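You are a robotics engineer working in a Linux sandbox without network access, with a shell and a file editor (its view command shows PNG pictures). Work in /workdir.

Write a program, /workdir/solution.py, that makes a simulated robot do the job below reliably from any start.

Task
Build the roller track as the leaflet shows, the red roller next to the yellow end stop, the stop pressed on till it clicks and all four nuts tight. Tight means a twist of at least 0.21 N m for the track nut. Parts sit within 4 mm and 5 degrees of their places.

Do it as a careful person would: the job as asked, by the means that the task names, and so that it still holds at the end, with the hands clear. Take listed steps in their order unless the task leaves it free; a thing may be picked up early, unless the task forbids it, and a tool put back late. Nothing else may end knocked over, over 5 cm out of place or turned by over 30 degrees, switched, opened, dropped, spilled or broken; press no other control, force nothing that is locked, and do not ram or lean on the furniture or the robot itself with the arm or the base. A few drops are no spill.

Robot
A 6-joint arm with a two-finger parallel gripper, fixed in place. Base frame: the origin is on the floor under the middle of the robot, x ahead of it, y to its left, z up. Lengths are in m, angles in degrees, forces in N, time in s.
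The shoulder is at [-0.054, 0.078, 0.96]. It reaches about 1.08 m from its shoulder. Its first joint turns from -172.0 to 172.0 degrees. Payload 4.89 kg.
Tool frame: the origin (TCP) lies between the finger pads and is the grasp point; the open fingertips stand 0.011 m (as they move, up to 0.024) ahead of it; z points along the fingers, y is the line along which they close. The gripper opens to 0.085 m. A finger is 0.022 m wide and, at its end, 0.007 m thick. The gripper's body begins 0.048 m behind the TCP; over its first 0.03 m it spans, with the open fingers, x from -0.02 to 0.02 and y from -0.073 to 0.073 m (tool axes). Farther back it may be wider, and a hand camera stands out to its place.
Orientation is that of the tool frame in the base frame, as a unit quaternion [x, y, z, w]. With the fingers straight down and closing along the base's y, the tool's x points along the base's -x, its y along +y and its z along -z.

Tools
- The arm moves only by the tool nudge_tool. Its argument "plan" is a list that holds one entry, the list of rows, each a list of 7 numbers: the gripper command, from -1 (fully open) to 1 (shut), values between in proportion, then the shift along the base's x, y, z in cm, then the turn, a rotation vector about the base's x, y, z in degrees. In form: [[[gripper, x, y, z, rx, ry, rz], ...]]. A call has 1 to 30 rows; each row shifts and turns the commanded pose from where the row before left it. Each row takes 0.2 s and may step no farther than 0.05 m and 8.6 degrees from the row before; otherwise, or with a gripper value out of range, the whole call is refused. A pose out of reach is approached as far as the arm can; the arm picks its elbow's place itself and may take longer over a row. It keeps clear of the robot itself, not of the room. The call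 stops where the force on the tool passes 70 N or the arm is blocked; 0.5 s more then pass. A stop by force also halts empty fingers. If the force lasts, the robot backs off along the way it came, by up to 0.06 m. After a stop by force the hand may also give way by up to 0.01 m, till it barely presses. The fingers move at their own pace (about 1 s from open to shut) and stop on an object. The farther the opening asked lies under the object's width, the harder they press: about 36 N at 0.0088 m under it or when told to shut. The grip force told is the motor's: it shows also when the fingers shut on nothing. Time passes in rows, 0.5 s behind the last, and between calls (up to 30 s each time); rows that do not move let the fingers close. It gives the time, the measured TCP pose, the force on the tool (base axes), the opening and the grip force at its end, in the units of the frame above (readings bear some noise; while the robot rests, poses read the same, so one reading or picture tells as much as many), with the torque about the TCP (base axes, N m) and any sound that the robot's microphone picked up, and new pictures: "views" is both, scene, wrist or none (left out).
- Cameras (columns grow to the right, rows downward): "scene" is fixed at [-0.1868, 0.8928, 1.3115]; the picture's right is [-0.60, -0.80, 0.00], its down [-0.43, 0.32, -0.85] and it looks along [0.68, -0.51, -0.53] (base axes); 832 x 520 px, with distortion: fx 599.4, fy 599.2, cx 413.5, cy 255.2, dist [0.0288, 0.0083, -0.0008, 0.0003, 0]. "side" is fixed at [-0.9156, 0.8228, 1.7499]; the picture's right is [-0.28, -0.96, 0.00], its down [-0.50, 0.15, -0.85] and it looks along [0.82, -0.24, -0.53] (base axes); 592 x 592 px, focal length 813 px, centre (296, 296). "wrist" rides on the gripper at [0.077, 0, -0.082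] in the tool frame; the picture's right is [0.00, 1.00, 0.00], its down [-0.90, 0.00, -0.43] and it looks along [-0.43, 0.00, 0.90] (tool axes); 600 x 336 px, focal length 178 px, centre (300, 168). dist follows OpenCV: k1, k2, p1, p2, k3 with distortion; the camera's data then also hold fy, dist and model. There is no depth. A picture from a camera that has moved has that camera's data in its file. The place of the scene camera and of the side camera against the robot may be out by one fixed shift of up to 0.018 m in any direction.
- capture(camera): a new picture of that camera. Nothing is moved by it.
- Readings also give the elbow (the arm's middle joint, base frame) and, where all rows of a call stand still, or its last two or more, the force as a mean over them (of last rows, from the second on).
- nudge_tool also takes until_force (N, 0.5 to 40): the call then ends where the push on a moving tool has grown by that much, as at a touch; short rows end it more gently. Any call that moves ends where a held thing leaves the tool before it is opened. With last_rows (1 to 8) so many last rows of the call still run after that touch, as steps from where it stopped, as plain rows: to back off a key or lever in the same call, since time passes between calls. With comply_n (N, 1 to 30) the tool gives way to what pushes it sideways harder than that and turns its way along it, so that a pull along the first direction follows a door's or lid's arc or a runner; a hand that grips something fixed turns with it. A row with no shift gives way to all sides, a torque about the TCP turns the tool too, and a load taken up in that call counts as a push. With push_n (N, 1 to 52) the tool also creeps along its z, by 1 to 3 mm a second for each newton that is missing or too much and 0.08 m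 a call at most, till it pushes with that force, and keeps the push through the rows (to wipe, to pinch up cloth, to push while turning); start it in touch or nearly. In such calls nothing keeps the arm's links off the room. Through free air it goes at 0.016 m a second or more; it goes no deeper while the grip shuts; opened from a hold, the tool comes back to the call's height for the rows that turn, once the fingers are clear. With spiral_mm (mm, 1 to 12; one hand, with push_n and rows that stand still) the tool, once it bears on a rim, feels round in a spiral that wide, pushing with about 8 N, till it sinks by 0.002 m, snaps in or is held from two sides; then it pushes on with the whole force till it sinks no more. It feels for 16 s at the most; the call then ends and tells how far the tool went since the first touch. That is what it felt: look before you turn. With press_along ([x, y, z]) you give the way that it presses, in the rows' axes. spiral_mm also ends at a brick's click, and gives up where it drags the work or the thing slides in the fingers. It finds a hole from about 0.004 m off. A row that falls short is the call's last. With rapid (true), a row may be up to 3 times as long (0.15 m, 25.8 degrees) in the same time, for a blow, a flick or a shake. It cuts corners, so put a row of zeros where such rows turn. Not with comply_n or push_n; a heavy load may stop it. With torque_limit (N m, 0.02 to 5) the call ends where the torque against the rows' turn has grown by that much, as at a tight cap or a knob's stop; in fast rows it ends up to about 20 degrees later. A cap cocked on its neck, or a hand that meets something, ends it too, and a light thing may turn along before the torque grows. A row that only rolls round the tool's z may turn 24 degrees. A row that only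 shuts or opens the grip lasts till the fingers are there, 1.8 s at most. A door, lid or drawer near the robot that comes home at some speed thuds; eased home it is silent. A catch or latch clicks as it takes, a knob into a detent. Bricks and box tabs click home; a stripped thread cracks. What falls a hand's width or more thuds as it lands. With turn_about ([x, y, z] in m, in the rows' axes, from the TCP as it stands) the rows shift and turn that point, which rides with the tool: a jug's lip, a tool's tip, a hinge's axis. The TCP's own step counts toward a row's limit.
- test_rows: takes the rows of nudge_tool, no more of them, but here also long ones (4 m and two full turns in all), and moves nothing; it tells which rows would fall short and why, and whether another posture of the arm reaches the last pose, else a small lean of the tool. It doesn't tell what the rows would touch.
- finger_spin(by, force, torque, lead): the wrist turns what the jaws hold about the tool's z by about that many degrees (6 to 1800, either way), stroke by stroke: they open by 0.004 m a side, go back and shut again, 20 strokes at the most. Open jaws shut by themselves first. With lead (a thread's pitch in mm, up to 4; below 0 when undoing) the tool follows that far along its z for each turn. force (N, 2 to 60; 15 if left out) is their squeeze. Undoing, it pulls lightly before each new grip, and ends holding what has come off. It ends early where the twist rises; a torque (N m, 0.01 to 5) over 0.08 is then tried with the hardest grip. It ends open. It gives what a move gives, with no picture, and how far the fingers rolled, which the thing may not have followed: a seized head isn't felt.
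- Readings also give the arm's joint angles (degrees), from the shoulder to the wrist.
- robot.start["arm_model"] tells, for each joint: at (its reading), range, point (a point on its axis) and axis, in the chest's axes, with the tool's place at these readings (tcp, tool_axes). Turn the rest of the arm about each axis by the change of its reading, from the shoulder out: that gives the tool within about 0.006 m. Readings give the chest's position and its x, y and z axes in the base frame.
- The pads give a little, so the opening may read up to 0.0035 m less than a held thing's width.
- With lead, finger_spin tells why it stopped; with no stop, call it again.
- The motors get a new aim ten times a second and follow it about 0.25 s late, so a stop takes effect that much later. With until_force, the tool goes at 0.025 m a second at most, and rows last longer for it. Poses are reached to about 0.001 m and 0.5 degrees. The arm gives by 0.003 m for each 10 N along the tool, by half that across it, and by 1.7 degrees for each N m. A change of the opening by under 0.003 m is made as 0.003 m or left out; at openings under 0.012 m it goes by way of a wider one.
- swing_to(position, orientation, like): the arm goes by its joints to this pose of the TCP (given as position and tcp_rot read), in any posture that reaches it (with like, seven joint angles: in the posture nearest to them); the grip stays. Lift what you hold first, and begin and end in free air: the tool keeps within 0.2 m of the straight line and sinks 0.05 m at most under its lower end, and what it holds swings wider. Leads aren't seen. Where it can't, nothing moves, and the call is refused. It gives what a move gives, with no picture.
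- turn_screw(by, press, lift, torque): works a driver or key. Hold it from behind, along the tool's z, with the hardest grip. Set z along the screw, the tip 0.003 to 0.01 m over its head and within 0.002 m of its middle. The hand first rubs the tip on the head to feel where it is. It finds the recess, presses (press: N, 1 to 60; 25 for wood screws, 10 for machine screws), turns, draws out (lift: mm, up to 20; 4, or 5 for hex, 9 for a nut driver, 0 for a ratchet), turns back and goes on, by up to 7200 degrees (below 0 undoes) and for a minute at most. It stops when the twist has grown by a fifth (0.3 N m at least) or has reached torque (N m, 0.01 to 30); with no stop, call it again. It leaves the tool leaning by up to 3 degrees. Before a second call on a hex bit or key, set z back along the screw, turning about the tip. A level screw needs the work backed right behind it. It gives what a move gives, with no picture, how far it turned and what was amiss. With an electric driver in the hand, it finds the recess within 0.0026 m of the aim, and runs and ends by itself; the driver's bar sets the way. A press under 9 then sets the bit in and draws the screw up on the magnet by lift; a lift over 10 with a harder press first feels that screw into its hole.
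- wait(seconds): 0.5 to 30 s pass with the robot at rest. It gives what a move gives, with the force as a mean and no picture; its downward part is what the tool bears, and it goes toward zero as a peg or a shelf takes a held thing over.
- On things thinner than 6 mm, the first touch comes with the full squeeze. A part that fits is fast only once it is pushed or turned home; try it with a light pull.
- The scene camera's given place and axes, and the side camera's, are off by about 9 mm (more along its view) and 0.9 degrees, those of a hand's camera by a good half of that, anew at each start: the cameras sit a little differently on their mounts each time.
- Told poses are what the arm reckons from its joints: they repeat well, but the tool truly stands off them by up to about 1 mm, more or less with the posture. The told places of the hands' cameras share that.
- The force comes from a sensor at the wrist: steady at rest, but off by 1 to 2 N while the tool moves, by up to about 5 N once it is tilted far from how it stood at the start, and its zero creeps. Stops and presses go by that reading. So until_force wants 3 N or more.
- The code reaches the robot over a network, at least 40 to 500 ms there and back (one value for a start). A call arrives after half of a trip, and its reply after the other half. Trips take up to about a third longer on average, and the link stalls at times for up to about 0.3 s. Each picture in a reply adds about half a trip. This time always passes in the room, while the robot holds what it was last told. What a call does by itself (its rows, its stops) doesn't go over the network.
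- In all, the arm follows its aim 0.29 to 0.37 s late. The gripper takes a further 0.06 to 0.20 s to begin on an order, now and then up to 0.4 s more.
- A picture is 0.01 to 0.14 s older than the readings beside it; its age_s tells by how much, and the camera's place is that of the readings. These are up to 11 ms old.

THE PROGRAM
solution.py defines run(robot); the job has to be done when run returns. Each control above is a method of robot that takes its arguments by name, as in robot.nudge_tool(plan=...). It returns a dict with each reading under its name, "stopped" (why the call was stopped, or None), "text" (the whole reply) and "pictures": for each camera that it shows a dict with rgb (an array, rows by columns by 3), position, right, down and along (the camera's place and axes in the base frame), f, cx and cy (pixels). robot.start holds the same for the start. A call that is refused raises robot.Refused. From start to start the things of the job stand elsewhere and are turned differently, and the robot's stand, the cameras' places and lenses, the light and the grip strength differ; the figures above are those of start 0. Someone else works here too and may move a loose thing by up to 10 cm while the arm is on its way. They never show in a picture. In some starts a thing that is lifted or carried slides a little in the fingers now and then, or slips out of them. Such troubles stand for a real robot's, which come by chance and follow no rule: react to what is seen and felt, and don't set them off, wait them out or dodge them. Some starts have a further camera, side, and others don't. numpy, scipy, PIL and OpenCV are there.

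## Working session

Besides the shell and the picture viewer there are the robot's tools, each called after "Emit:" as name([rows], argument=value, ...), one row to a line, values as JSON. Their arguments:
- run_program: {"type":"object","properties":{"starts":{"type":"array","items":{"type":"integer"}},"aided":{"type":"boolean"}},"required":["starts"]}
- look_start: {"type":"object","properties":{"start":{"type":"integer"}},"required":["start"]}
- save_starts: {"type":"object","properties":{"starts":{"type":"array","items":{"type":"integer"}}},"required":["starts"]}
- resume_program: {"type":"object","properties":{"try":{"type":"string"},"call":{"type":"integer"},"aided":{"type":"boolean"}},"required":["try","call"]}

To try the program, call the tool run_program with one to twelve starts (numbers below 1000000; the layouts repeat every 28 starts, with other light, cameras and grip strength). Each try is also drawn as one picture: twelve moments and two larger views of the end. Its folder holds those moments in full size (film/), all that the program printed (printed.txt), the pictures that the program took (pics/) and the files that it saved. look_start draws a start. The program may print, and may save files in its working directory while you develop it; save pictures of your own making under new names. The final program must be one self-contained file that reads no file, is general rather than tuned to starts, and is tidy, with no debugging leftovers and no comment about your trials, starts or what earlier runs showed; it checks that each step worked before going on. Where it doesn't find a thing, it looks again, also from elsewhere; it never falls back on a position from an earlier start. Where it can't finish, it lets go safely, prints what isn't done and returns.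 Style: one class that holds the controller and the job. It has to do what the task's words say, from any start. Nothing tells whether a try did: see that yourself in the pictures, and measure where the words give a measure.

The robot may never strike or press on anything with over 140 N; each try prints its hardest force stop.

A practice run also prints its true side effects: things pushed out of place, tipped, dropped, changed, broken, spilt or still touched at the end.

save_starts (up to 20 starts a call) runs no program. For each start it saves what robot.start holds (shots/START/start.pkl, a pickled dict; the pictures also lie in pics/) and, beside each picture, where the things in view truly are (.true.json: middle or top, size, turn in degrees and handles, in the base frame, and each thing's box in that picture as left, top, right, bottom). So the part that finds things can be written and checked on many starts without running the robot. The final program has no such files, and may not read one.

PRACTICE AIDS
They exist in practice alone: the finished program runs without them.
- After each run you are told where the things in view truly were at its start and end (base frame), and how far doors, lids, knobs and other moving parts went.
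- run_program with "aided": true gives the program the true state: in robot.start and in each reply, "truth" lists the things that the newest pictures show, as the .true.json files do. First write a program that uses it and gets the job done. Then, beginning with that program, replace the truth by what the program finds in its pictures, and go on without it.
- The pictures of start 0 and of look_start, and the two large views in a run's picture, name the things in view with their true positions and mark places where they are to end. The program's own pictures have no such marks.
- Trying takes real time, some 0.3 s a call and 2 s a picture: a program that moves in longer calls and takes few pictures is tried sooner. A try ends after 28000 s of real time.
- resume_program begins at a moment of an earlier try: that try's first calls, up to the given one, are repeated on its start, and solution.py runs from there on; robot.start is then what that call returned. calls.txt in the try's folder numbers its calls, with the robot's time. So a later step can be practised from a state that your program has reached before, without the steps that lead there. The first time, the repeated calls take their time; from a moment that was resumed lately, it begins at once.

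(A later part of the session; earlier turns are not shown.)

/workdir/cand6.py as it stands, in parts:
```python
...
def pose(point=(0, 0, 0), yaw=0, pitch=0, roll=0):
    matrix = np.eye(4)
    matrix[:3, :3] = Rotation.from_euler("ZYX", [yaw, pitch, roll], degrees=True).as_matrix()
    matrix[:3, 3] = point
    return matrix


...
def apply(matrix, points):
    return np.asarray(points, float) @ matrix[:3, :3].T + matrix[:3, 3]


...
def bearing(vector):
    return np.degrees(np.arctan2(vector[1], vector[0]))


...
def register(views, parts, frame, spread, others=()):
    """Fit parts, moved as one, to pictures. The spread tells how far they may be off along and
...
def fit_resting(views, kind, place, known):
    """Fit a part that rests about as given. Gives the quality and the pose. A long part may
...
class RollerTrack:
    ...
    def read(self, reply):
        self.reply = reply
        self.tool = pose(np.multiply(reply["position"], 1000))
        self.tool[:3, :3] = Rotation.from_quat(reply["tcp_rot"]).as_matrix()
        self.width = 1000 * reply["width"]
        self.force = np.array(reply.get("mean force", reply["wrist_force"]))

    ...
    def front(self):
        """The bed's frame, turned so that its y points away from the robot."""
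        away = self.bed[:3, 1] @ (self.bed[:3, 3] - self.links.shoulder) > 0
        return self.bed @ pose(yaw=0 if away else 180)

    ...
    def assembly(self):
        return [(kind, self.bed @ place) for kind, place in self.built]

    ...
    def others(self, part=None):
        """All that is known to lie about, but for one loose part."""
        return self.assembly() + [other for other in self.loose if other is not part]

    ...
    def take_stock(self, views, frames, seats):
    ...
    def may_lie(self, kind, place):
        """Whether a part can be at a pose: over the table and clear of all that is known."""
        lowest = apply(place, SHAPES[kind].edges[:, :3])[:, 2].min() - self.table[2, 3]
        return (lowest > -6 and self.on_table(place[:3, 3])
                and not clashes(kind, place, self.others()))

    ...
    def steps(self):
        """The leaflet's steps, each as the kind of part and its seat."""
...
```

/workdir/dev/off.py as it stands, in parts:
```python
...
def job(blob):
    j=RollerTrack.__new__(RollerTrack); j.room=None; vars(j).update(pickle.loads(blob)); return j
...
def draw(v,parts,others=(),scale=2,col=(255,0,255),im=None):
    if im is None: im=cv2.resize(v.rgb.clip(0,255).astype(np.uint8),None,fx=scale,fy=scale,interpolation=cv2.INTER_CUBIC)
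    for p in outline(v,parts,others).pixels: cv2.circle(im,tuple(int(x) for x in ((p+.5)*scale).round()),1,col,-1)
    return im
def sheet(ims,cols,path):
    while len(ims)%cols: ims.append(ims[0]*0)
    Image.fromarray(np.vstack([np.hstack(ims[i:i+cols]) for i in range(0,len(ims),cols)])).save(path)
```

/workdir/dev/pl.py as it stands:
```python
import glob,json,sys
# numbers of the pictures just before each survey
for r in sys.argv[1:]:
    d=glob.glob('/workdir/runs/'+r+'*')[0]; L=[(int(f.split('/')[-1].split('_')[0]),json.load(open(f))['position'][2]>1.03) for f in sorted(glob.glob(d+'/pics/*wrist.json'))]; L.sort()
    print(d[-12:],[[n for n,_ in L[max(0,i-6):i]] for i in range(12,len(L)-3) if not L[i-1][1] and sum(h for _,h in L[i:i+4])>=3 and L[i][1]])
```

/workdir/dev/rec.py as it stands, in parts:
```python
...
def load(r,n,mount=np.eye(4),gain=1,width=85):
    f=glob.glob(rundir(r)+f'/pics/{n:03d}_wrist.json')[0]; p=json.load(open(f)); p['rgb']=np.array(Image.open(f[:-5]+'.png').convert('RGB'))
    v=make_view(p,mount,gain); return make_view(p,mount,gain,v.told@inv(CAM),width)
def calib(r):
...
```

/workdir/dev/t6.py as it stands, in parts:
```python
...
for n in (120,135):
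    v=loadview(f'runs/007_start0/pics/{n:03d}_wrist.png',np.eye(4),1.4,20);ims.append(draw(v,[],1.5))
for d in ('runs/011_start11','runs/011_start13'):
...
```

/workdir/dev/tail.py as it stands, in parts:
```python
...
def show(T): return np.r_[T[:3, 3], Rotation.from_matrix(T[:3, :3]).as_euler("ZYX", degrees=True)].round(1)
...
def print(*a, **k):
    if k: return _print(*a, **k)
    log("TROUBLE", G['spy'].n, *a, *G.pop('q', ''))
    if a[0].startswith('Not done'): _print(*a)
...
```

Emit:
run_program(starts=[281,283,284,285,286,287,288,289,290,291])

```text
start 281: the program ran to its end; ended at 1185 s after 531 calls; force stops 0; side effects: none; picture: runs/042_start281/film.png
truly, at the start (base frame, m): track bed middle [0.728, 0.504, 0.769], turned -42.0 degrees; side rail middle [0.812, 0.298, 0.755], turned 48.0 degrees; keeper bar middle [0.997, 0.281, 0.755], turned 45.0 degrees; side rail middle [0.898, 0.311, 0.755], turned 45.0 degrees; keeper bar middle [1.037, 0.241, 0.755], turned 45.0 degrees; track roller middle [0.45, 0.734, 0.76], turned -17.0 degrees; track roller middle [0.491, 0.721, 0.76], turned -17.0 degrees; track roller middle [0.532, 0.708, 0.76], turned -17.0 degrees; track roller middle [0.326, 0.773, 0.76], turned -17.0 degrees; track roller middle [0.368, 0.76, 0.76], turned -17.0 degrees; brake roller middle [0.409, 0.747, 0.76], turned -17.0 degrees; track nut middle [0.482, 0.469, 0.748], turned -27.0 degrees; track nut middle [0.389, 0.476, 0.748], turned -28.0 degrees; track nut middle [0.549, 0.434, 0.748], turned -29.0 degrees; track nut middle [0.633, 0.377, 0.748], turned 120.0 degrees; end stop middle [0.687, 0.296, 0.749], turned -87.0 degrees
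truly, at the end (base frame, m): track bed middle [0.693, 0.453, 0.769], turned -41.0 degrees; side rail middle [0.634, 0.387, 0.763], turned -41.0 degrees; keeper bar middle [0.752, 0.519, 0.781], turned -41.0 degrees; side rail middle [0.751, 0.52, 0.763], turned -42.0 degrees; keeper bar middle [0.636, 0.386, 0.781], turned -41.0 degrees; track roller middle [0.678, 0.468, 0.772], turned -41.0 degrees; track roller middle [0.646, 0.498, 0.772], turned -41.0 degrees; track roller middle [0.612, 0.525, 0.772], turned -41.0 degrees; track roller middle [0.741, 0.412, 0.772], turned -41.0 degrees; track roller middle [0.709, 0.44, 0.772], turned -41.0 degrees; brake roller middle [0.773, 0.383, 0.772], turned -41.0 degrees; track nut middle [0.533, 0.477, 0.792], turned 103.0 degrees; track nut middle [0.738, 0.297, 0.792], turned -172.0 degrees; track nut middle [0.854, 0.43, 0.792], turned -84.0 degrees; track nut middle [0.649, 0.609, 0.792], turned -159.0 degrees; end stop middle [0.799, 0.36, 0.779], turned -41.0 degrees

start 283: the program ran to its end; ended at 1050 s after 479 calls; force stops 0; side effects: none; picture: runs/042_start283/film.png
truly, at the start (base frame, m): track bed middle [0.701, 0.423, 0.769], turned -44.0 degrees; side rail middle [0.81, 0.243, 0.755], turned 39.0 degrees; keeper bar middle [0.919, 0.144, 0.755], turned 27.0 degrees; side rail middle [0.847, 0.191, 0.755], turned 46.0 degrees; keeper bar middle [0.944, 0.094, 0.755], turned 27.0 degrees; track roller middle [0.471, 0.642, 0.76], turned -36.0 degrees; track roller middle [0.506, 0.616, 0.76], turned -36.0 degrees; track roller middle [0.541, 0.591, 0.76], turned -36.0 degrees; track roller middle [0.368, 0.719, 0.76], turned -36.0 degrees; track roller middle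 [0.402, 0.693, 0.76], turned -36.0 degrees; brake roller middle [0.437, 0.667, 0.76], turned -36.0 degrees; track nut middle [0.47, 0.428, 0.748], turned -90.0 degrees; track nut middle [0.442, 0.367, 0.748], turned -19.0 degrees; track nut middle [0.605, 0.325, 0.748], turned 146.0 degrees; track nut middle [0.518, 0.352, 0.748], turned -120.0 degrees; end stop middle [0.587, 0.212, 0.749], turned 35.0 degrees
truly, at the end (base frame, m): track bed middle [0.701, 0.423, 0.769], turned -44.0 degrees; side rail middle [0.64, 0.36, 0.763], turned -44.0 degrees; keeper bar middle [0.761, 0.486, 0.781], turned -44.0 degrees; side rail middle [0.762, 0.487, 0.763], turned -44.0 degrees; keeper bar middle [0.639, 0.359, 0.781], turned -44.0 degrees; track roller middle [0.686, 0.438, 0.772], turned -44.0 degrees; track roller middle [0.653, 0.468, 0.772], turned -44.0 degrees; track roller middle [0.623, 0.497, 0.772], turned -44.0 degrees; track roller middle [0.747, 0.379, 0.772], turned -44.0 degrees; track roller middle [0.715, 0.408, 0.772], turned -44.0 degrees; brake roller middle [0.779, 0.349, 0.772], turned -44.0 degrees; track nut middle [0.664, 0.58, 0.792], turned -47.0 degrees; track nut middle [0.86, 0.392, 0.792], turned -100.0 degrees; track nut middle [0.542, 0.453, 0.792], turned -79.0 degrees; track nut middle [0.738, 0.265, 0.792], turned 115.0 degrees; end stop middle [0.803, 0.325, 0.779], turned 136.0 degrees

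start 284: the program ran to its end; ended at 1455 s after 641 calls; force stops 0; side effects: none; picture: runs/042_start284/film.png
truly, at the start (base frame, m): track bed middle [0.944, -0.029, 0.769], turned 98.0 degrees; side rail middle [0.919, -0.297, 0.755], turned 6.0 degrees; keeper bar middle [0.898, -0.375, 0.755], turned 0.0 degrees; side rail middle [0.849, -0.504, 0.755], turned -4.0 degrees; keeper bar middle [0.898, -0.431, 0.755], turned 0.0 degrees; track roller middle [0.804, 0.287, 0.76], turned -73.0 degrees; track roller middle [0.816, 0.246, 0.76], turned -73.0 degrees; track roller middle [0.828, 0.205, 0.76], turned -73.0 degrees; track roller middle [0.766, 0.41, 0.76], turned -73.0 degrees; track roller middle [0.779, 0.369, 0.76], turned -73.0 degrees; brake roller middle [0.791, 0.328, 0.76], turned -73.0 degrees; track nut middle [0.678, 0.092, 0.748], turned -68.0 degrees; track nut middle [0.777, 0.076, 0.748], turned 110.0 degrees; track nut middle [0.779, 0.0, 0.748], turned -177.0 degrees; track nut middle [0.775, -0.052, 0.748], turned 161.0 degrees; end stop middle [0.708, -0.141, 0.749], turned 120.0 degrees
truly, at the end (base frame, m): track bed middle [0.842, -0.043, 0.769], turned 98.0 degrees; side rail middle [0.754, -0.055, 0.763], turned -82.0 degrees; keeper bar middle [0.929, -0.031, 0.781], turned -82.0 degrees; side rail middle [0.928, -0.031, 0.763], turned -82.0 degrees; keeper bar middle [0.755, -0.055, 0.781], turned -82.0 degrees; track roller middle [0.845, -0.064, 0.772], turned -82.0 degrees; track roller middle [0.851, -0.107, 0.772], turned -82.0 degrees; track roller middle [0.857, -0.149, 0.772], turned -82.0 degrees; track roller middle [0.834, 0.021, 0.772], turned -82.0 degrees; track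 roller middle [0.839, -0.022, 0.772], turned -82.0 degrees; brake roller middle [0.828, 0.063, 0.772], turned -82.0 degrees; track nut middle [0.947, -0.166, 0.792], turned -132.0 degrees; track nut middle [0.736, 0.08, 0.792], turned -135.0 degrees; track nut middle [0.91, 0.104, 0.792], turned -115.0 degrees; track nut middle [0.773, -0.189, 0.792], turned -67.0 degrees; end stop middle [0.823, 0.097, 0.779], turned -82.0 degrees
Fitting a rail: the fingers did not shut on the rail.
Fitting a rail: it slipped out of the fingers.
Fitting a rail: it slipped out of the fingers.
Fitting a stop: the stop is not where it was seen.

start 285: the program ran to its end; ended at 1254 s after 512 calls; force stops 0; side effects: none; picture: runs/042_start285/film.png
truly, at the start (base frame, m): track bed middle [0.734, 0.467, 0.769], turned 135.0 degrees; side rail middle [0.856, 0.29, 0.755], turned 54.0 degrees; keeper bar middle [0.922, 0.141, 0.755], turned 32.0 degrees; side rail middle [0.853, 0.195, 0.755], turned 48.0 degrees; keeper bar middle [0.952, 0.094, 0.755], turned 32.0 degrees; track roller middle [0.491, 0.672, 0.76], turned -29.0 degrees; track roller middle [0.528, 0.651, 0.76], turned -29.0 degrees; track roller middle [0.566, 0.63, 0.76], turned -29.0 degrees; track roller middle [0.378, 0.735, 0.76], turned -29.0 degrees; track roller middle [0.416, 0.714, 0.76], turned -29.0 degrees; brake roller middle [0.453, 0.693, 0.76], turned -29.0 degrees; track nut middle [0.49, 0.422, 0.748], turned 127.0 degrees; track nut middle [0.556, 0.429, 0.748], turned 134.0 degrees; track nut middle [0.528, 0.293, 0.748], turned -19.0 degrees; track nut middle [0.601, 0.344, 0.748], turned -118.0 degrees; end stop middle [0.631, 0.254, 0.749], turned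 -101.0 degrees
truly, at the end (base frame, m): track bed middle [0.708, 0.44, 0.769], turned 135.0 degrees; side rail middle [0.645, 0.378, 0.763], turned -45.0 degrees; keeper bar middle [0.771, 0.502, 0.781], turned -45.0 degrees; side rail middle [0.771, 0.502, 0.763], turned -45.0 degrees; keeper bar middle [0.646, 0.378, 0.781], turned -45.0 degrees; track roller middle [0.724, 0.425, 0.772], turned -45.0 degrees; track roller middle [0.754, 0.395, 0.772], turned -45.0 degrees; track roller middle [0.784, 0.364, 0.772], turned -45.0 degrees; track roller middle [0.663, 0.487, 0.772], turned -45.0 degrees; track roller middle [0.694, 0.455, 0.772], turned -45.0 degrees; brake roller middle [0.633, 0.517, 0.772], turned -45.0 degrees; track nut middle [0.742, 0.282, 0.792], turned 1.0 degrees; track nut middle [0.675, 0.599, 0.792], turned -161.0 degrees; track nut middle [0.55, 0.475, 0.792], turned 100.0 degrees; track nut middle [0.866, 0.406, 0.792], turned -158.0 degrees; end stop middle [0.609, 0.541, 0.779], turned 135.0 degrees

start 286: the program ran to its end; ended at 1108 s after 491 calls; force stops 0; side effects: none; picture: runs/042_start286/film.png
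truly, at the start (base frame, m): track bed middle [0.622, 0.503, 0.769], turned -48.0 degrees; side rail middle [0.787, 0.334, 0.755], turned 47.0 degrees; keeper bar middle [0.839, 0.229, 0.755], turned 55.0 degrees; side rail middle [0.787, 0.274, 0.755], turned 45.0 degrees; keeper bar middle [0.885, 0.197, 0.755], turned 55.0 degrees; track roller middle [0.362, 0.719, 0.76], turned -45.0 degrees; track roller middle [0.392, 0.688, 0.76], turned -45.0 degrees; track roller middle [0.422, 0.658, 0.76], turned -45.0 degrees; track roller middle [0.271, 0.81, 0.76], turned -45.0 degrees; track roller middle [0.301, 0.78, 0.76], turned -45.0 degrees; brake roller middle [0.332, 0.749, 0.76], turned -45.0 degrees; track nut middle [0.358, 0.492, 0.748], turned -175.0 degrees; track nut middle [0.527, 0.367, 0.748], turned -82.0 degrees; track nut middle [0.434, 0.421, 0.748], turned 85.0 degrees; track nut middle [0.504, 0.424, 0.748], turned 130.0 degrees; end stop middle [0.588, 0.206, 0.749], turned -39.0 degrees
truly, at the end (base frame, m): track bed middle [0.622, 0.504, 0.769], turned -48.0 degrees; side rail middle [0.557, 0.445, 0.763], turned -48.0 degrees; keeper bar middle [0.687, 0.563, 0.781], turned -48.0 degrees; side rail middle [0.687, 0.563, 0.763], turned -48.0 degrees; keeper bar middle [0.557, 0.444, 0.781], turned -48.0 degrees; track roller middle [0.607, 0.519, 0.772], turned -48.0 degrees; track roller middle [0.578, 0.552, 0.772], turned -48.0 degrees; track roller middle [0.549, 0.583, 0.772], turned -48.0 degrees; track roller middle [0.665, 0.456, 0.772], turned -48.0 degrees; track roller middle [0.637, 0.489, 0.772], turned -48.0 degrees; brake roller middle [0.694, 0.425, 0.772], turned -48.0 degrees; track nut middle [0.779, 0.462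, 0.792], turned 95.0 degrees; track nut middle [0.596, 0.663, 0.792], turned -28.0 degrees; track nut middle [0.649, 0.344, 0.792], turned -39.0 degrees; track nut middle [0.465, 0.545, 0.792], turned -119.0 degrees; end stop middle [0.717, 0.399, 0.779], turned 133.0 degrees

start 287: the program ran to its end; ended at 775 s after 339 calls; force stops 0; side effects: none; picture: runs/042_start287/film.png
truly, at the start (base frame, m): track bed middle [0.691, 0.426, 0.769], turned -45.0 degrees; side rail middle [0.853, 0.294, 0.755], turned -144.0 degrees; keeper bar middle [0.984, 0.193, 0.755], turned 34.0 degrees; side rail middle [0.945, 0.295, 0.755], turned 45.0 degrees; keeper bar middle [1.016, 0.146, 0.755], turned 34.0 degrees; track roller middle [0.442, 0.648, 0.76], turned -20.0 degrees; track roller middle [0.482, 0.633, 0.76], turned -20.0 degrees; track roller middle [0.522, 0.619, 0.76], turned -20.0 degrees; track roller middle [0.32, 0.691, 0.76], turned -20.0 degrees; track roller middle [0.361, 0.677, 0.76], turned -20.0 degrees; brake roller middle [0.401, 0.662, 0.76], turned -20.0 degrees; track nut middle [0.454, 0.417, 0.748], turned -91.0 degrees; track nut middle [0.528, 0.371, 0.748], turned 113.0 degrees; track nut middle [0.5, 0.318, 0.748], turned 20.0 degrees; track nut middle [0.626, 0.237, 0.748], turned 51.0 degrees; end stop middle [0.679, 0.17, 0.749], turned 134.0 degrees
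truly, at the end (base frame, m): track bed middle [0.691, 0.426, 0.769], turned -45.0 degrees; side rail middle [0.629, 0.365, 0.763], turned 135.0 degrees; keeper bar middle [0.753, 0.488, 0.781], turned -45.0 degrees; side rail middle [0.753, 0.488, 0.763], turned -45.0 degrees; keeper bar middle [1.016, 0.146, 0.755], turned 34.0 degrees; track roller middle [0.677, 0.442, 0.772], turned -45.0 degrees; track roller middle [0.644, 0.472, 0.772], turned -45.0 degrees; track roller middle [0.615, 0.503, 0.772], turned -45.0 degrees; track roller middle [0.736, 0.381, 0.772], turned -45.0 degrees; track roller middle [0.705, 0.411, 0.772], turned -45.0 degrees; brake roller middle [0.767, 0.35, 0.772], turned -45.0 degrees; track nut middle [0.454, 0.417, 0.748], turned -91.0 degrees; track nut middle [0.528, 0.371, 0.748], turned 113.0 degrees; track nut middle [0.5, 0.318, 0.748], turned 20.0 degrees; track nut middle [0.626, 0.237, 0.748], turned 51.0 degrees; end stop middle [0.679, 0.17, 0.749], turned 134.0 degrees
Fitting a rail: it slipped out of the fingers.
Fitting a rail: it slipped out of the fingers.
Fitting a bar: the bar is not where it was seen.
Fitting a bar: the bar is not where it was seen.
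Fitting a bar: the bar is not where it was seen.
Fitting a bar: the bar is not where it was seen.
Fitting a bar: the bar is not where it was seen.
Fitting a bar: the bar is not where it was seen.
Fitting a bar: the bar is not where it was seen.
Fitting a bar: the bar is not where it was seen.
Fitting a bar: the bar is not where it was seen.
Fitting a bar: the bar is not where it was seen.
Fitting a bar: the bar is not where it was seen.
Fitting a bar: the bar is not where it was seen.
Not done, as a bar could not be fitted. Still to be fitted: 1 x bar, 4 x nut, 1 x stop

start 288: the program ran to its end; ended at 1066 s after 483 calls; force stops 0; side effects: none; picture: runs/042_start288/film.png
truly, at the start (base frame, m): track bed middle [0.596, 0.46, 0.769], turned -48.0 degrees; side rail middle [0.72, 0.301, 0.755], turned 46.0 degrees; keeper bar middle [0.831, 0.267, 0.755], turned 42.0 degrees; side rail middle [0.755, 0.271, 0.755], turned 46.0 degrees; keeper bar middle [0.868, 0.225, 0.755], turned 42.0 degrees; track roller middle [0.347, 0.695, 0.76], turned -55.0 degrees; track roller middle [0.372, 0.66, 0.76], turned -55.0 degrees; track roller middle [0.396, 0.624, 0.76], turned -55.0 degrees; track roller middle [0.273, 0.801, 0.76], turned -55.0 degrees; track roller middle [0.298, 0.766, 0.76], turned -55.0 degrees; brake roller middle [0.323, 0.73, 0.76], turned -55.0 degrees; track nut middle [0.383, 0.46, 0.748], turned -17.0 degrees; track nut middle [0.297, 0.468, 0.748], turned 160.0 degrees; track nut middle [0.426, 0.354, 0.748], turned -143.0 degrees; track nut middle [0.482, 0.335, 0.748], turned -18.0 degrees; end stop middle [0.549, 0.233, 0.749], turned 130.0 degrees
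truly, at the end (base frame, m): track bed middle [0.595, 0.46, 0.769], turned -48.0 degrees; side rail middle [0.53, 0.402, 0.763], turned -48.0 degrees; keeper bar middle [0.661, 0.518, 0.781], turned -48.0 degrees; side rail middle [0.66, 0.519, 0.763], turned -48.0 degrees; keeper bar middle [0.53, 0.401, 0.781], turned -48.0 degrees; track roller middle [0.581, 0.476, 0.772], turned -48.0 degrees; track roller middle [0.552, 0.509, 0.772], turned -48.0 degrees; track roller middle [0.523, 0.541, 0.772], turned -48.0 degrees; track roller middle [0.638, 0.413, 0.772], turned -48.0 degrees; track roller middle [0.609, 0.445, 0.772], turned -48.0 degrees; brake roller middle [0.666, 0.38, 0.772], turned -48.0 degrees; track nut middle [0.439, 0.502, 0.792], turned 89.0 degrees; track nut middle [0.752, 0.417, 0.792], turned 61.0 degrees; track nut middle [0.62, 0.3, 0.792], turned 90.0 degrees; track nut middle [0.57, 0.62, 0.792], turned 34.0 degrees; end stop middle [0.689, 0.354, 0.779], turned -48.0 degrees

start 289: the program ran to its end; ended at 1281 s after 528 calls; force stops 0; side effects: none; picture: runs/042_start289/film.png
truly, at the start (base frame, m): track bed middle [0.72, 0.431, 0.769], turned -33.0 degrees; side rail middle [0.815, 0.246, 0.755], turned 45.0 degrees; keeper bar middle [0.939, 0.133, 0.755], turned 62.0 degrees; side rail middle [0.887, 0.229, 0.755], turned 42.0 degrees; keeper bar middle [0.988, 0.107, 0.755], turned 62.0 degrees; track roller middle [0.472, 0.633, 0.76], turned -32.0 degrees; track roller middle [0.508, 0.61, 0.76], turned -32.0 degrees; track roller middle [0.545, 0.587, 0.76], turned -32.0 degrees; track roller middle [0.363, 0.702, 0.76], turned -32.0 degrees; track roller middle [0.399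, 0.679, 0.76], turned -32.0 degrees; brake roller middle [0.435, 0.656, 0.76], turned -32.0 degrees; track nut middle [0.419, 0.454, 0.748], turned 112.0 degrees; track nut middle [0.514, 0.404, 0.748], turned -29.0 degrees; track nut middle [0.563, 0.351, 0.748], turned -128.0 degrees; track nut middle [0.545, 0.288, 0.748], turned -71.0 degrees; end stop middle [0.632, 0.242, 0.749], turned -103.0 degrees
truly, at the end (base frame, m): track bed middle [0.705, 0.408, 0.769], turned -33.0 degrees; side rail middle [0.752, 0.482, 0.763], turned -33.0 degrees; keeper bar middle [0.752, 0.481, 0.781], turned -33.0 degrees; side rail middle [0.656, 0.334, 0.763], turned -33.0 degrees; keeper bar middle [0.657, 0.335, 0.781], turned -33.0 degrees; track roller middle [0.686, 0.419, 0.772], turned -33.0 degrees; track roller middle [0.649, 0.443, 0.772], turned -33.0 degrees; track roller middle [0.614, 0.467, 0.772], turned -33.0 degrees; track roller middle [0.758, 0.373, 0.772], turned -33.0 degrees; track roller middle [0.721, 0.396, 0.772], turned -33.0 degrees; brake roller middle [0.794, 0.35, 0.772], turned -33.0 degrees; track nut middle [0.867, 0.407, 0.792], turned 50.0 degrees; track nut middle [0.543, 0.408, 0.792], turned 103.0 degrees; track nut middle [0.771, 0.26, 0.792], turned 145.0 degrees; track nut middle [0.639, 0.556, 0.792], turned -17.0 degrees; end stop middle [0.823, 0.331, 0.779], turned 147.0 degrees
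Fitting a rail: something is in the way to the rail.

start 290: the program ran to its end; ended at 1204 s after 542 calls; force stops 0; side effects: none; picture: runs/042_start290/film.png
truly, at the start (base frame, m): track bed middle [0.684, 0.501, 0.769], turned -39.0 degrees; side rail middle [0.842, 0.269, 0.755], turned 53.0 degrees; keeper bar middle [0.866, 0.195, 0.755], turned 45.0 degrees; side rail middle [0.96, 0.09, 0.755], turned -121.0 degrees; keeper bar middle [0.906, 0.155, 0.755], turned 45.0 degrees; track roller middle [0.373, 0.652, 0.76], turned -31.0 degrees; track roller middle [0.41, 0.63, 0.76], turned -31.0 degrees; track roller middle [0.447, 0.608, 0.76], turned -31.0 degrees; track roller middle [0.263, 0.718, 0.76], turned -31.0 degrees; track roller middle [0.299, 0.696, 0.76], turned -31.0 degrees; brake roller middle [0.336, 0.674, 0.76], turned -31.0 degrees; track nut middle [0.435, 0.449, 0.748], turned -26.0 degrees; track nut middle [0.362, 0.429, 0.748], turned -157.0 degrees; track nut middle [0.473, 0.405, 0.748], turned 69.0 degrees; track nut middle [0.565, 0.401, 0.748], turned -108.0 degrees; end stop middle [0.611, 0.313, 0.749], turned -7.0 degrees
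truly, at the end (base frame, m): track bed middle [0.67, 0.484, 0.769], turned -39.0 degrees; side rail middle [0.614, 0.415, 0.763], turned -39.0 degrees; keeper bar middle [0.725, 0.553, 0.781], turned -39.0 degrees; side rail middle [0.725, 0.553, 0.763], turned 141.0 degrees; keeper bar middle [0.615, 0.416, 0.781], turned -38.0 degrees; track roller middle [0.653, 0.497, 0.772], turned -39.0 degrees; track roller middle [0.619, 0.525, 0.772], turned -39.0 degrees; track roller middle [0.586, 0.551, 0.772], turned -39.0 degrees; track roller middle [0.72, 0.444, 0.772], turned -39.0 degrees; track roller middle [0.686, 0.471, 0.772], turned -39.0 degrees; brake roller middle [0.754, 0.417, 0.772], turned -39.0 degrees; track nut middle [0.509, 0.5, 0.792], turned 99.0 degrees; track nut middle [0.831, 0.468, 0.792], turned 132.0 degrees; track nut middle [0.619, 0.637, 0.792], turned 113.0 degrees; track nut middle [0.721, 0.33, 0.792], turned 155.0 degrees; end stop middle [0.78, 0.396, 0.779], turned 142.0 degrees
Fitting a stop: it slipped out of the fingers.

start 291: the program ran to its end; ended at 1248 s after 571 calls; force stops 0; side effects: none; picture: runs/042_start291/film.png
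truly, at the start (base frame, m): track bed middle [0.901, -0.15, 0.769], turned -93.0 degrees; side rail middle [0.891, -0.366, 0.755], turned -4.0 degrees; keeper bar middle [0.951, -0.503, 0.755], turned -18.0 degrees; side rail middle [0.871, -0.417, 0.755], turned 1.0 degrees; keeper bar middle [0.934, -0.556, 0.755], turned -18.0 degrees; track roller middle [0.913, 0.174, 0.76], turned -90.0 degrees; track roller middle [0.913, 0.131, 0.76], turned -90.0 degrees; track roller middle [0.913, 0.088, 0.76], turned -90.0 degrees; track roller middle [0.913, 0.303, 0.76], turned -90.0 degrees; track roller middle [0.913, 0.26, 0.76], turned -90.0 degrees; brake roller middle [0.913, 0.217, 0.76], turned -90.0 degrees; track nut middle [0.729, -0.051, 0.748], turned -75.0 degrees; track nut middle [0.687, 0.062, 0.748], turned 42.0 degrees; track nut middle [0.743, 0.002, 0.748], turned -46.0 degrees; track nut middle [0.719, -0.142, 0.748], turned -118.0 degrees; end stop middle [0.701, -0.261, 0.749], turned -25.0 degrees
truly, at the end (base frame, m): track bed middle [0.836, -0.146, 0.769], turned -93.0 degrees; side rail middle [0.748, -0.14, 0.763], turned -93.0 degrees; keeper bar middle [0.924, -0.152, 0.781], turned -93.0 degrees; side rail middle [0.923, -0.15, 0.763], turned -93.0 degrees; keeper bar middle [0.748, -0.141, 0.781], turned -94.0 degrees; track roller middle [0.838, -0.123, 0.772], turned -93.0 degrees; track roller middle [0.84, -0.08, 0.772], turned -93.0 degrees; track roller middle [0.842, -0.038, 0.772], turned -93.0 degrees; track roller middle [0.832, -0.209, 0.772], turned -93.0 degrees; track roller middle [0.834, -0.166, 0.772], turned -93.0 degrees; brake roller middle [0.83, -0.253, 0.772], turned -94.0 degrees; track nut middle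 [0.916, -0.287, 0.792], turned -157.0 degrees; track nut middle [0.756, -0.005, 0.792], turned 142.0 degrees; track nut middle [0.932, -0.015, 0.792], turned 11.0 degrees; track nut middle [0.74, -0.277, 0.792], turned 123.0 degrees; end stop middle [0.828, -0.287, 0.779], turned 87.0 degrees
```

```bash
cd /workdir && md5sum solution.py cand6.py && ls runs/042_start287/pics | grep wrist.png | sed 's/_wrist.png//' | tr '\n' ' '; python dev/pl.py 042_start287
```

```text
1ed9a88bbd4851c98c39989e35f02ac1  solution.py
1ed9a88bbd4851c98c39989e35f02ac1  cand6.py
000 002 004 005 007 008 010 011 013 014 016 017 019 020 024 032 036 037 044 049 052 055 058 067 068 070 071 072 076 085 086 087 088 090 093 100 104 105 111 115 118 121 123 133 134 140 143 146 155 157 163 166 169 178 179 183 186 188 198 199 203 207 209 210 220 221 225 228 230 231 241 242 245 249 251 258 261 263 268 272 274 288 290 291 293 294 295 297 299 300 301 302 304 306 308 309 310 311 312 315 317 318 319 320 321 323 325 326 328 329 330 332 334 335 336 337 338 341 343 344 345 346 347 349 351 352 353 355 356 358 360 361 362 363 364 366 369 370 371 372 373 375 377 378 379 380 381 384 042_start287 [[37, 44, 49, 52, 55, 58], [67, 68, 70, 71, 72, 76], [261, 263, 268, 272, 274, 288], [290, 291, 293, 294, 295, 297], [299, 300, 301, 302, 304, 306], [308, 309, 310, 311, 312, 315], [317, 318, 319, 320, 321, 323], [325, 326, 328, 329, 330, 332], [334, 335, 336, 337, 338, 341], [343, 344, 345, 346, 347, 349], [351, 352, 353, 355, 356, 358], [360, 361, 362, 363, 364, 366], [369, 370, 371, 372, 373, 375]]
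```

View /workdir/runs/042_start287/film.png

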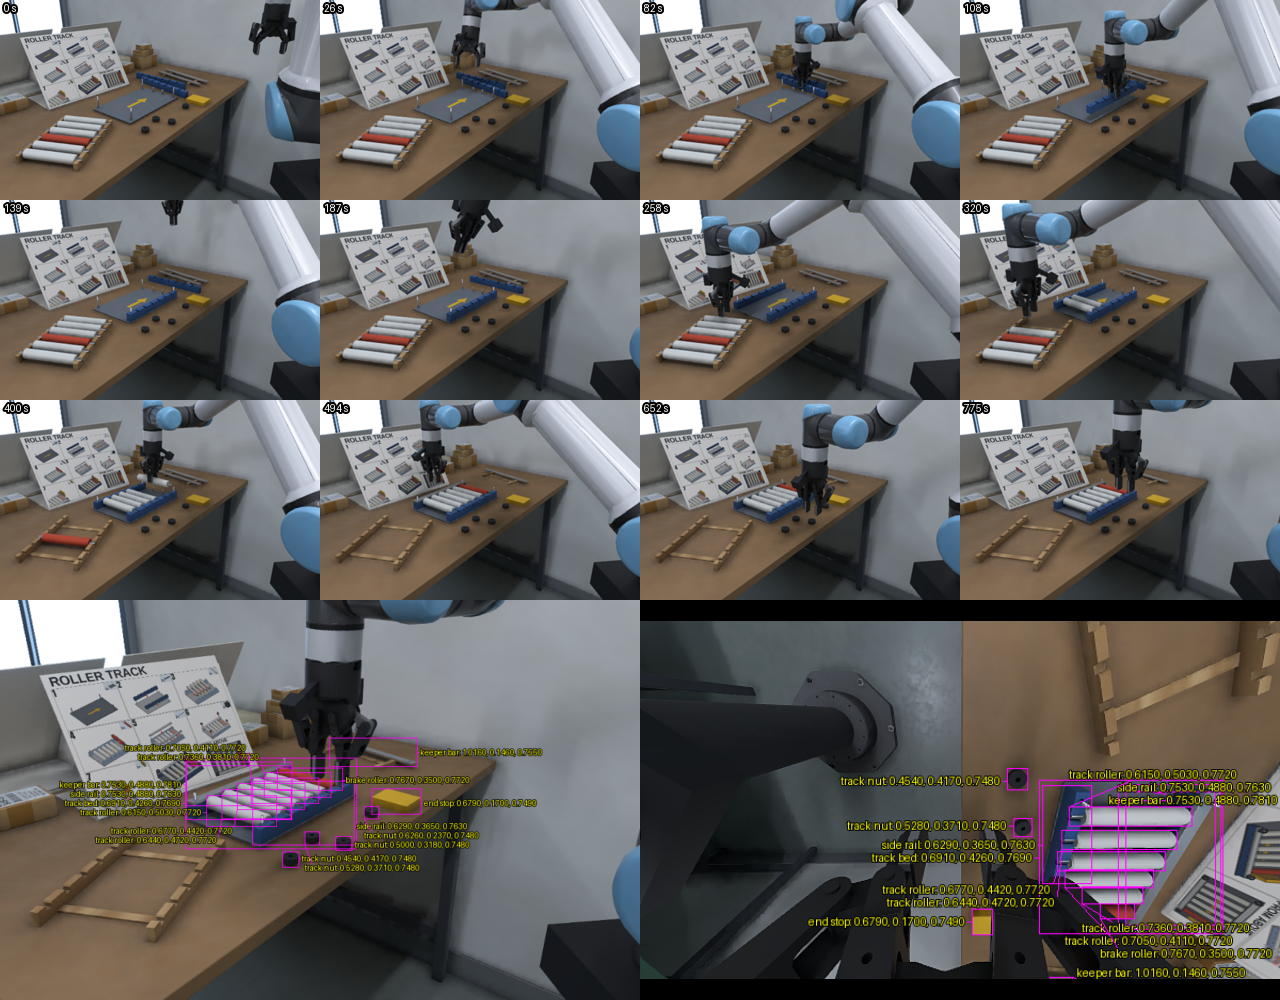

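```bash
cd /workdir && cat > dev/s3.py <<'E'
exec(open('/workdir/dev/rec.py').read())
r='042_start287'
j=calib(r); j.built=[("bed",np.eye(4))]; j.loose=[]; j.bumps=[]; j.held=None; j.table_end=None
j.links=SimpleNamespace(shoulder=np.array([0,0,960.]))
j.table=j.front()
def stock(ns,seats=()):
    views=[load(r,n,j.mount,j.gain,12) for n in ns]
    xs=[apply(inv(j.table),v.camera[:3,3])[0] for v in views]; step=200 if xs[-1]>xs[0] else -200
    frames=[j.table@pose(((i-2)*step,-60,0)) for i in range(5)]
    t=time.time(); j.take_stock(views,frames,seats); print(ns,round(time.time()-t))
    for k,p in j.loose:
        if k in('rail','bar'):
            f=register(views,[(k,p)],p,(.3,.3,.3,.1,.1,.1),[o for o in j.others() if o[1] is not p])
            print('  ',k,show(p),show(inv(j.table)@p),round(f.quality,2),np.round(f.marks,2))
    return views
stock([14,16,17,19,20])
S=j.steps()
j.built.append(S[0]); j.loose.remove(min((o for o in j.loose if o[0]=='rail'),key=lambda o:o[1][0,3])) if 0 else None
j.loose=[o for o in j.loose if not (o[0]=='rail' and o[1][0,3]<900)]
stock([67,68,70,71,72],[S[1]]); V0=stock([85,86,87,88,90],[S[1]]); B0=[o for o in j.loose if o[0]=='bar']
j.built+=S[1:9]; j.loose=[o for o in j.loose if o[0] in('nut','stop') or (o[0]=='bar' and abs(o[1][1,3]-193)>15)]
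V=stock([290,291,293,294,295],[S[9]]); B=[o for o in j.loose if o[0]=='bar']
pickle.dump(vars(j),open('/workdir/dev/s287.pkl','wb'))
sheet([draw(v,B,(),1.3) for v in V]+[draw(load(r,297,j.mount,j.gain,36),B,(),1.3)],2,'/workdir/v/a.png')
stock([299,300,301,302,304],[S[9]])
E
python dev/s3.py
```

```text
042_start287 7 0.26461727783320377 [ 3.9  3.8  7.3 -0.   0.1  0.2] [691.8 426.2 740.1 -45.    0.    0. ]
[14, 16, 17, 19, 20] 25
   rail [854.1 293.7 755.7  35.7   0.   -0. ] [208.7  17.2  15.6  79.6   0.   -0. ] 0.94 [0.84 0.85 0.9  0.93 0.98]
   rail [946.2 295.3 755.6  45.3   0.1  -1.4] [273.8  82.3  15.4  89.3   0.1  -1.4] 0.88 [0.62 0.79 0.8  0.89 0.95]
   bar [984.7 192.3 755.7  34.   -0.   -0. ] [373.   34.8  15.5  77.9  -0.   -0. ] 0.78 [0.68 0.73 0.74 0.86]
   bar [1016.1  146.1  755.9   34.    -0.    -0. ] [427.7  23.4  15.7  78.   -0.   -0. ] 0.75 [0.6  0.69 0.7  0.85]
[67, 68, 70, 71, 72] 8
   bar [984.8 192.4 755.8  34.1  -0.1  -0. ] [373.   35.   15.6  78.   -0.1  -0. ] 0.77 [0.54 0.56 0.56 0.83 0.93]
   bar [1016.1  145.9  755.7   34.1   -0.    -0. ] [427.8  23.2  15.5  78.1  -0.   -0. ] 0.83 [0.56 0.66 0.7  0.88 0.91]
   rail [889.5 236.4 755.8  45.    0.   -0. ] [273.8   0.5  15.7  88.9   0.   -0. ] 0.88 [0.72 0.73 0.84 0.86 0.95]
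[85, 86, 87, 88, 90] 4
   bar [984.6 192.4 756.   34.   -0.1  -0. ] [372.9  34.8  15.9  77.9  -0.1  -0. ] 0.83 [0.55 0.76 0.85 0.87]
   bar [1016.   146.   756.1   33.9   -0.1   -0. ] [427.7  23.2  16.   77.8  -0.1  -0. ] 0.73 [0.65 0.66 0.68 0.86]
   rail [880.4 228.4 756.   45.7   0.   -0. ] [272.8 -11.5  15.9  89.6   0.   -0. ] 0.86 [0.65 0.74 0.75 0.91 0.94]
[290, 291, 293, 294, 295] 2
   bar [1016.1  145.8  755.9   34.1   -0.1   -0. ] [427.8  23.1  15.7  78.   -0.1  -0. ] 0.79 [0.52 0.56 0.6  0.81 0.95]
[299, 300, 301, 302, 304] 2
   bar [1015.7  146.2  756.5   34.    -0.1   -0. ] [427.3  23.2  16.3  78.   -0.1  -0. ] 0.68 [0.61 0.63 0.7  0.71]
```

View /workdir/v/a.png

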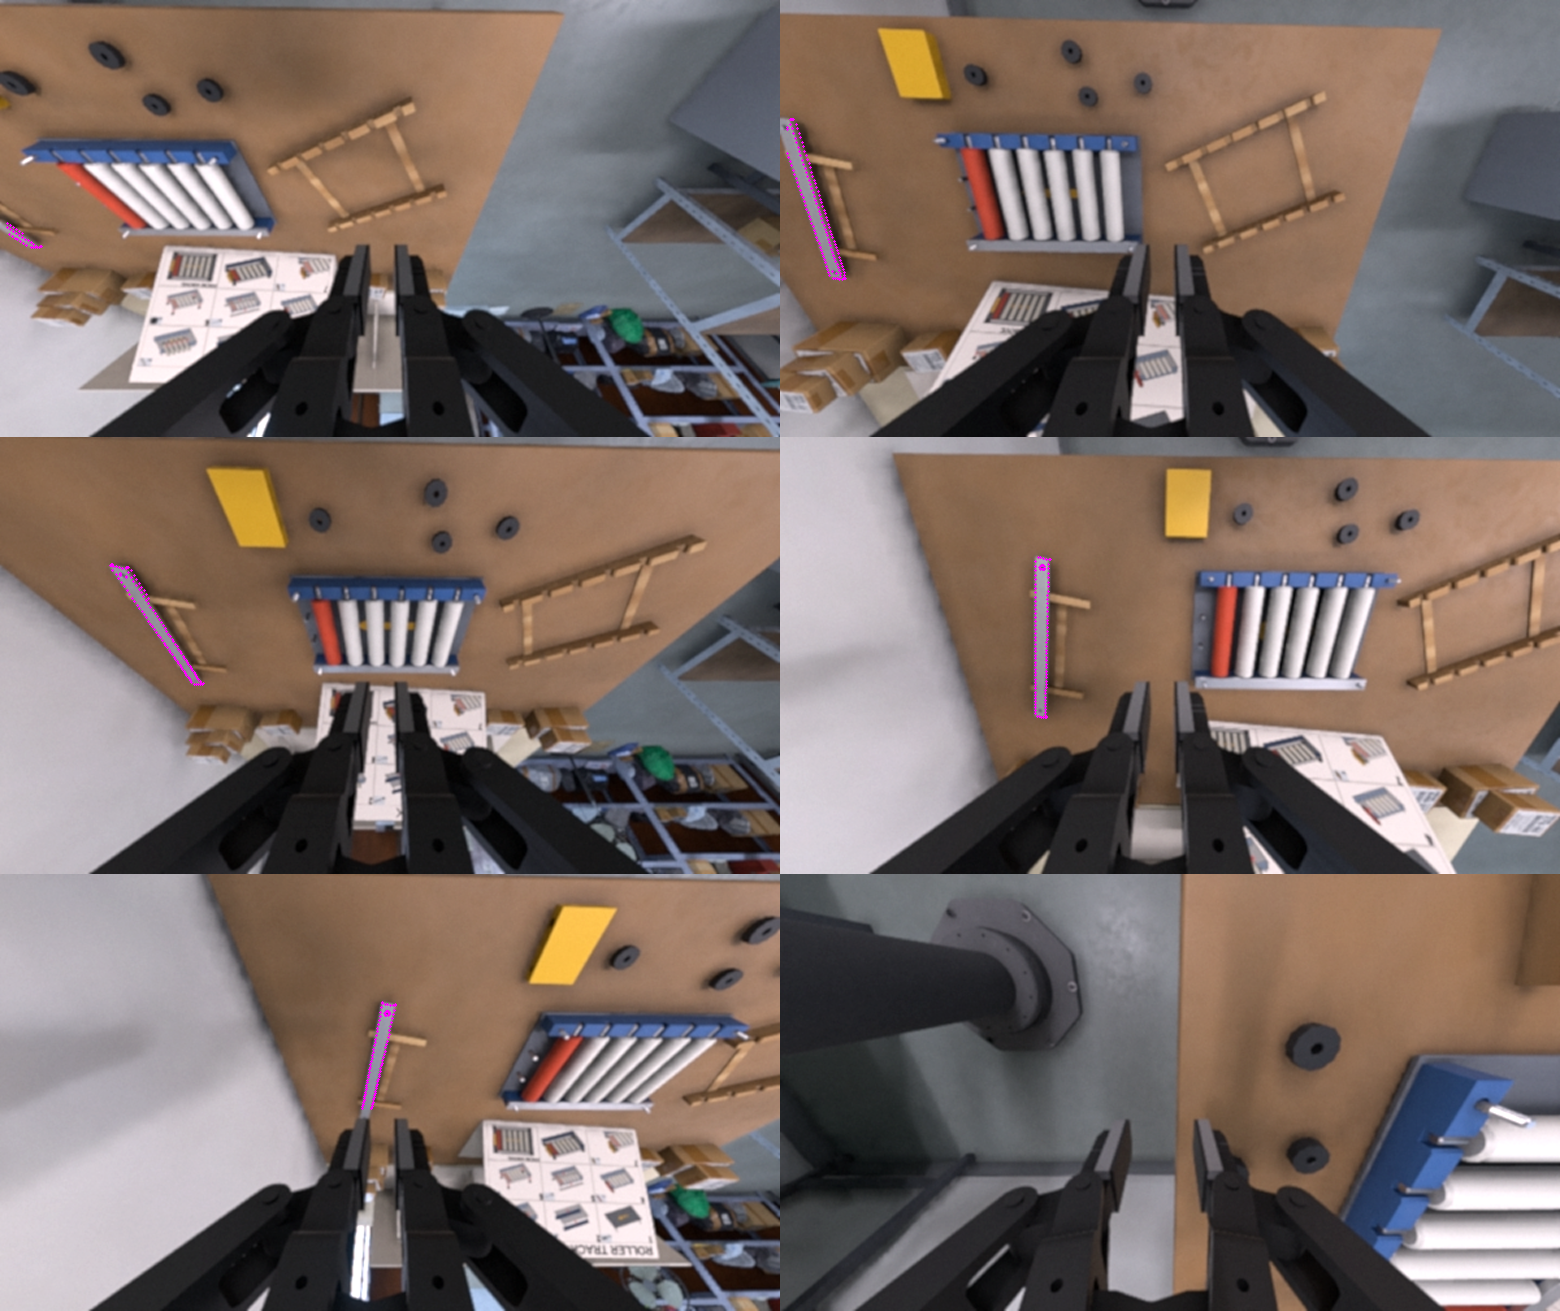

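```bash
cd /workdir && cat > dev/s4.py <<'E'
exec(open('/workdir/dev/rec.py').read())
r='042_start287'
j=job(open('/workdir/dev/s287.pkl','rb').read())
for n in (288,297,306,315,323,332,341,349,358,366,375,384):
    v=load(r,n,j.mount,j.gain,36); print(n,show(inv(j.table)@v.tool))
pts,room=j.room; L=apply(inv(j.table),pts[room>0]); print('front',[round(L[abs(L[:,0]-x)<8,1].min()) for x in range(-500,501,100)])
t=load(r,288,j.mount,j.gain,36).tool
SETS=([14,16,17,19,20],[67,68,70,71,72],[85,86,87,88,90],[290,291,293,294,295],[299,300,301,302,304])
ims=[]
for ns in SETS:
    views=[load(r,n,j.mount,j.gain,12) for n in ns]
    for off in (-43,43):
        p=pose([*(t[:2,3]+off*t[:2,0]/norm(t[:2,0])),j.table[2,3]+15],bearing(t[:3,0]))
        q,p=fit_resting(views,'bar',p,j.assembly())
        f=register(views,[('bar',p)],p,(.3,.3,.3,.1,.1,.1),j.assembly())
        print(ns,off,round(q,2),show(inv(j.table)@p),np.round(f.marks,2),[len(e.points) for e in getattr(f,'outlines',[])],j.may_lie('bar',p))
E
python dev/s4.py
```

```text
288 [-125.4 -262.6   72.5  178.9   -0.4  179.5]
297 [-131.3 -263.5   73.1  179.3   -0.   179.4]
306 [-132.1 -262.    73.6  178.6   -0.4  179.5]
315 [-131.1 -263.1   73.   179.    -0.5  178.8]
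323 [-134.2 -262.1   73.2  179.1   -0.4  179.2]
332 [-140.1 -262.    72.9  178.8   -0.5  178.9]
341 [-141.3 -262.1   72.9  179.1   -0.5  179.3]
349 [-142.9 -262.8   73.1  178.9   -0.6  179. ]
358 [-192.5 -262.4   73.7  178.8   -0.2  179.5]
366 [-185.9 -261.5   73.1  178.8   -0.6  179.6]
375 [-189.  -261.5   72.4  178.7   -0.5  179.1]
384 [-186.6 -261.7   73.   178.8   -0.6  179.1]
front [-240, -248, -248, -248, -248, -256, -256, -256, -256, -256, -256]
[14, 16, 17, 19, 20] -43 0.65 [ -76.8 -264.6   15.   178.8   -0.    -0. ] [0.05 0.11 0.87 0.97] [52, 42, 52, 46] True
[14, 16, 17, 19, 20] 43 0.71 [-164.5 -262.8   15.   178.8   -0.    -0. ] [0.1  0.16 0.98 0.99] [52, 42, 53, 33] True
[67, 68, 70, 71, 72] -43 0.82 [ -79.8 -264.7   14.9  179.     0.    -0. ] [0.07 0.16 0.63 0.83 1.  ] [16, 55, 43, 67, 37] True
[67, 68, 70, 71, 72] 43 0.61 [-175.6 -262.5   10.3  178.9   -0.1   -0.7] [0.   0.07 0.83 0.92] [63, 47, 76, 47] True
[85, 86, 87, 88, 90] -43 0.6 [ -82.5 -264.9   17.   179.     0.    -0.2] [0.02 0.06 0.76 1.  ] [31, 55, 38, 54] True
[85, 86, 87, 88, 90] 43 0.64 [-174.7 -263.1   15.   179.    -0.    -0. ] [0.11 0.12 0.81 1.  ] [31, 59, 43, 58] True
[290, 291, 293, 294, 295] -43 0.97 [ -88.5 -263.6    4.4  178.9    1.4   -1.1] [0.07 0.23 0.85 0.9  1.  ] [37, 70, 43, 75, 16] True
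[290, 291, 293, 294, 295] 43 0.51 [-236.9 -263.6   15.   179.7    0.     0. ] [0.   0.09 0.6  0.76] [46, 61, 46, 45] True
[299, 300, 301, 302, 304] -43 0.6 [ -86.8 -266.5   15.   179.6    0.     0. ] [0.02 0.06 0.74 1.  ] [56, 18, 56, 43] True
[299, 300, 301, 302, 304] 43 0.65 [-172.8 -262.8   15.   179.     0.    -0. ] [0.1  0.12 0.81 1.  ] [66, 43, 67, 31] True
```

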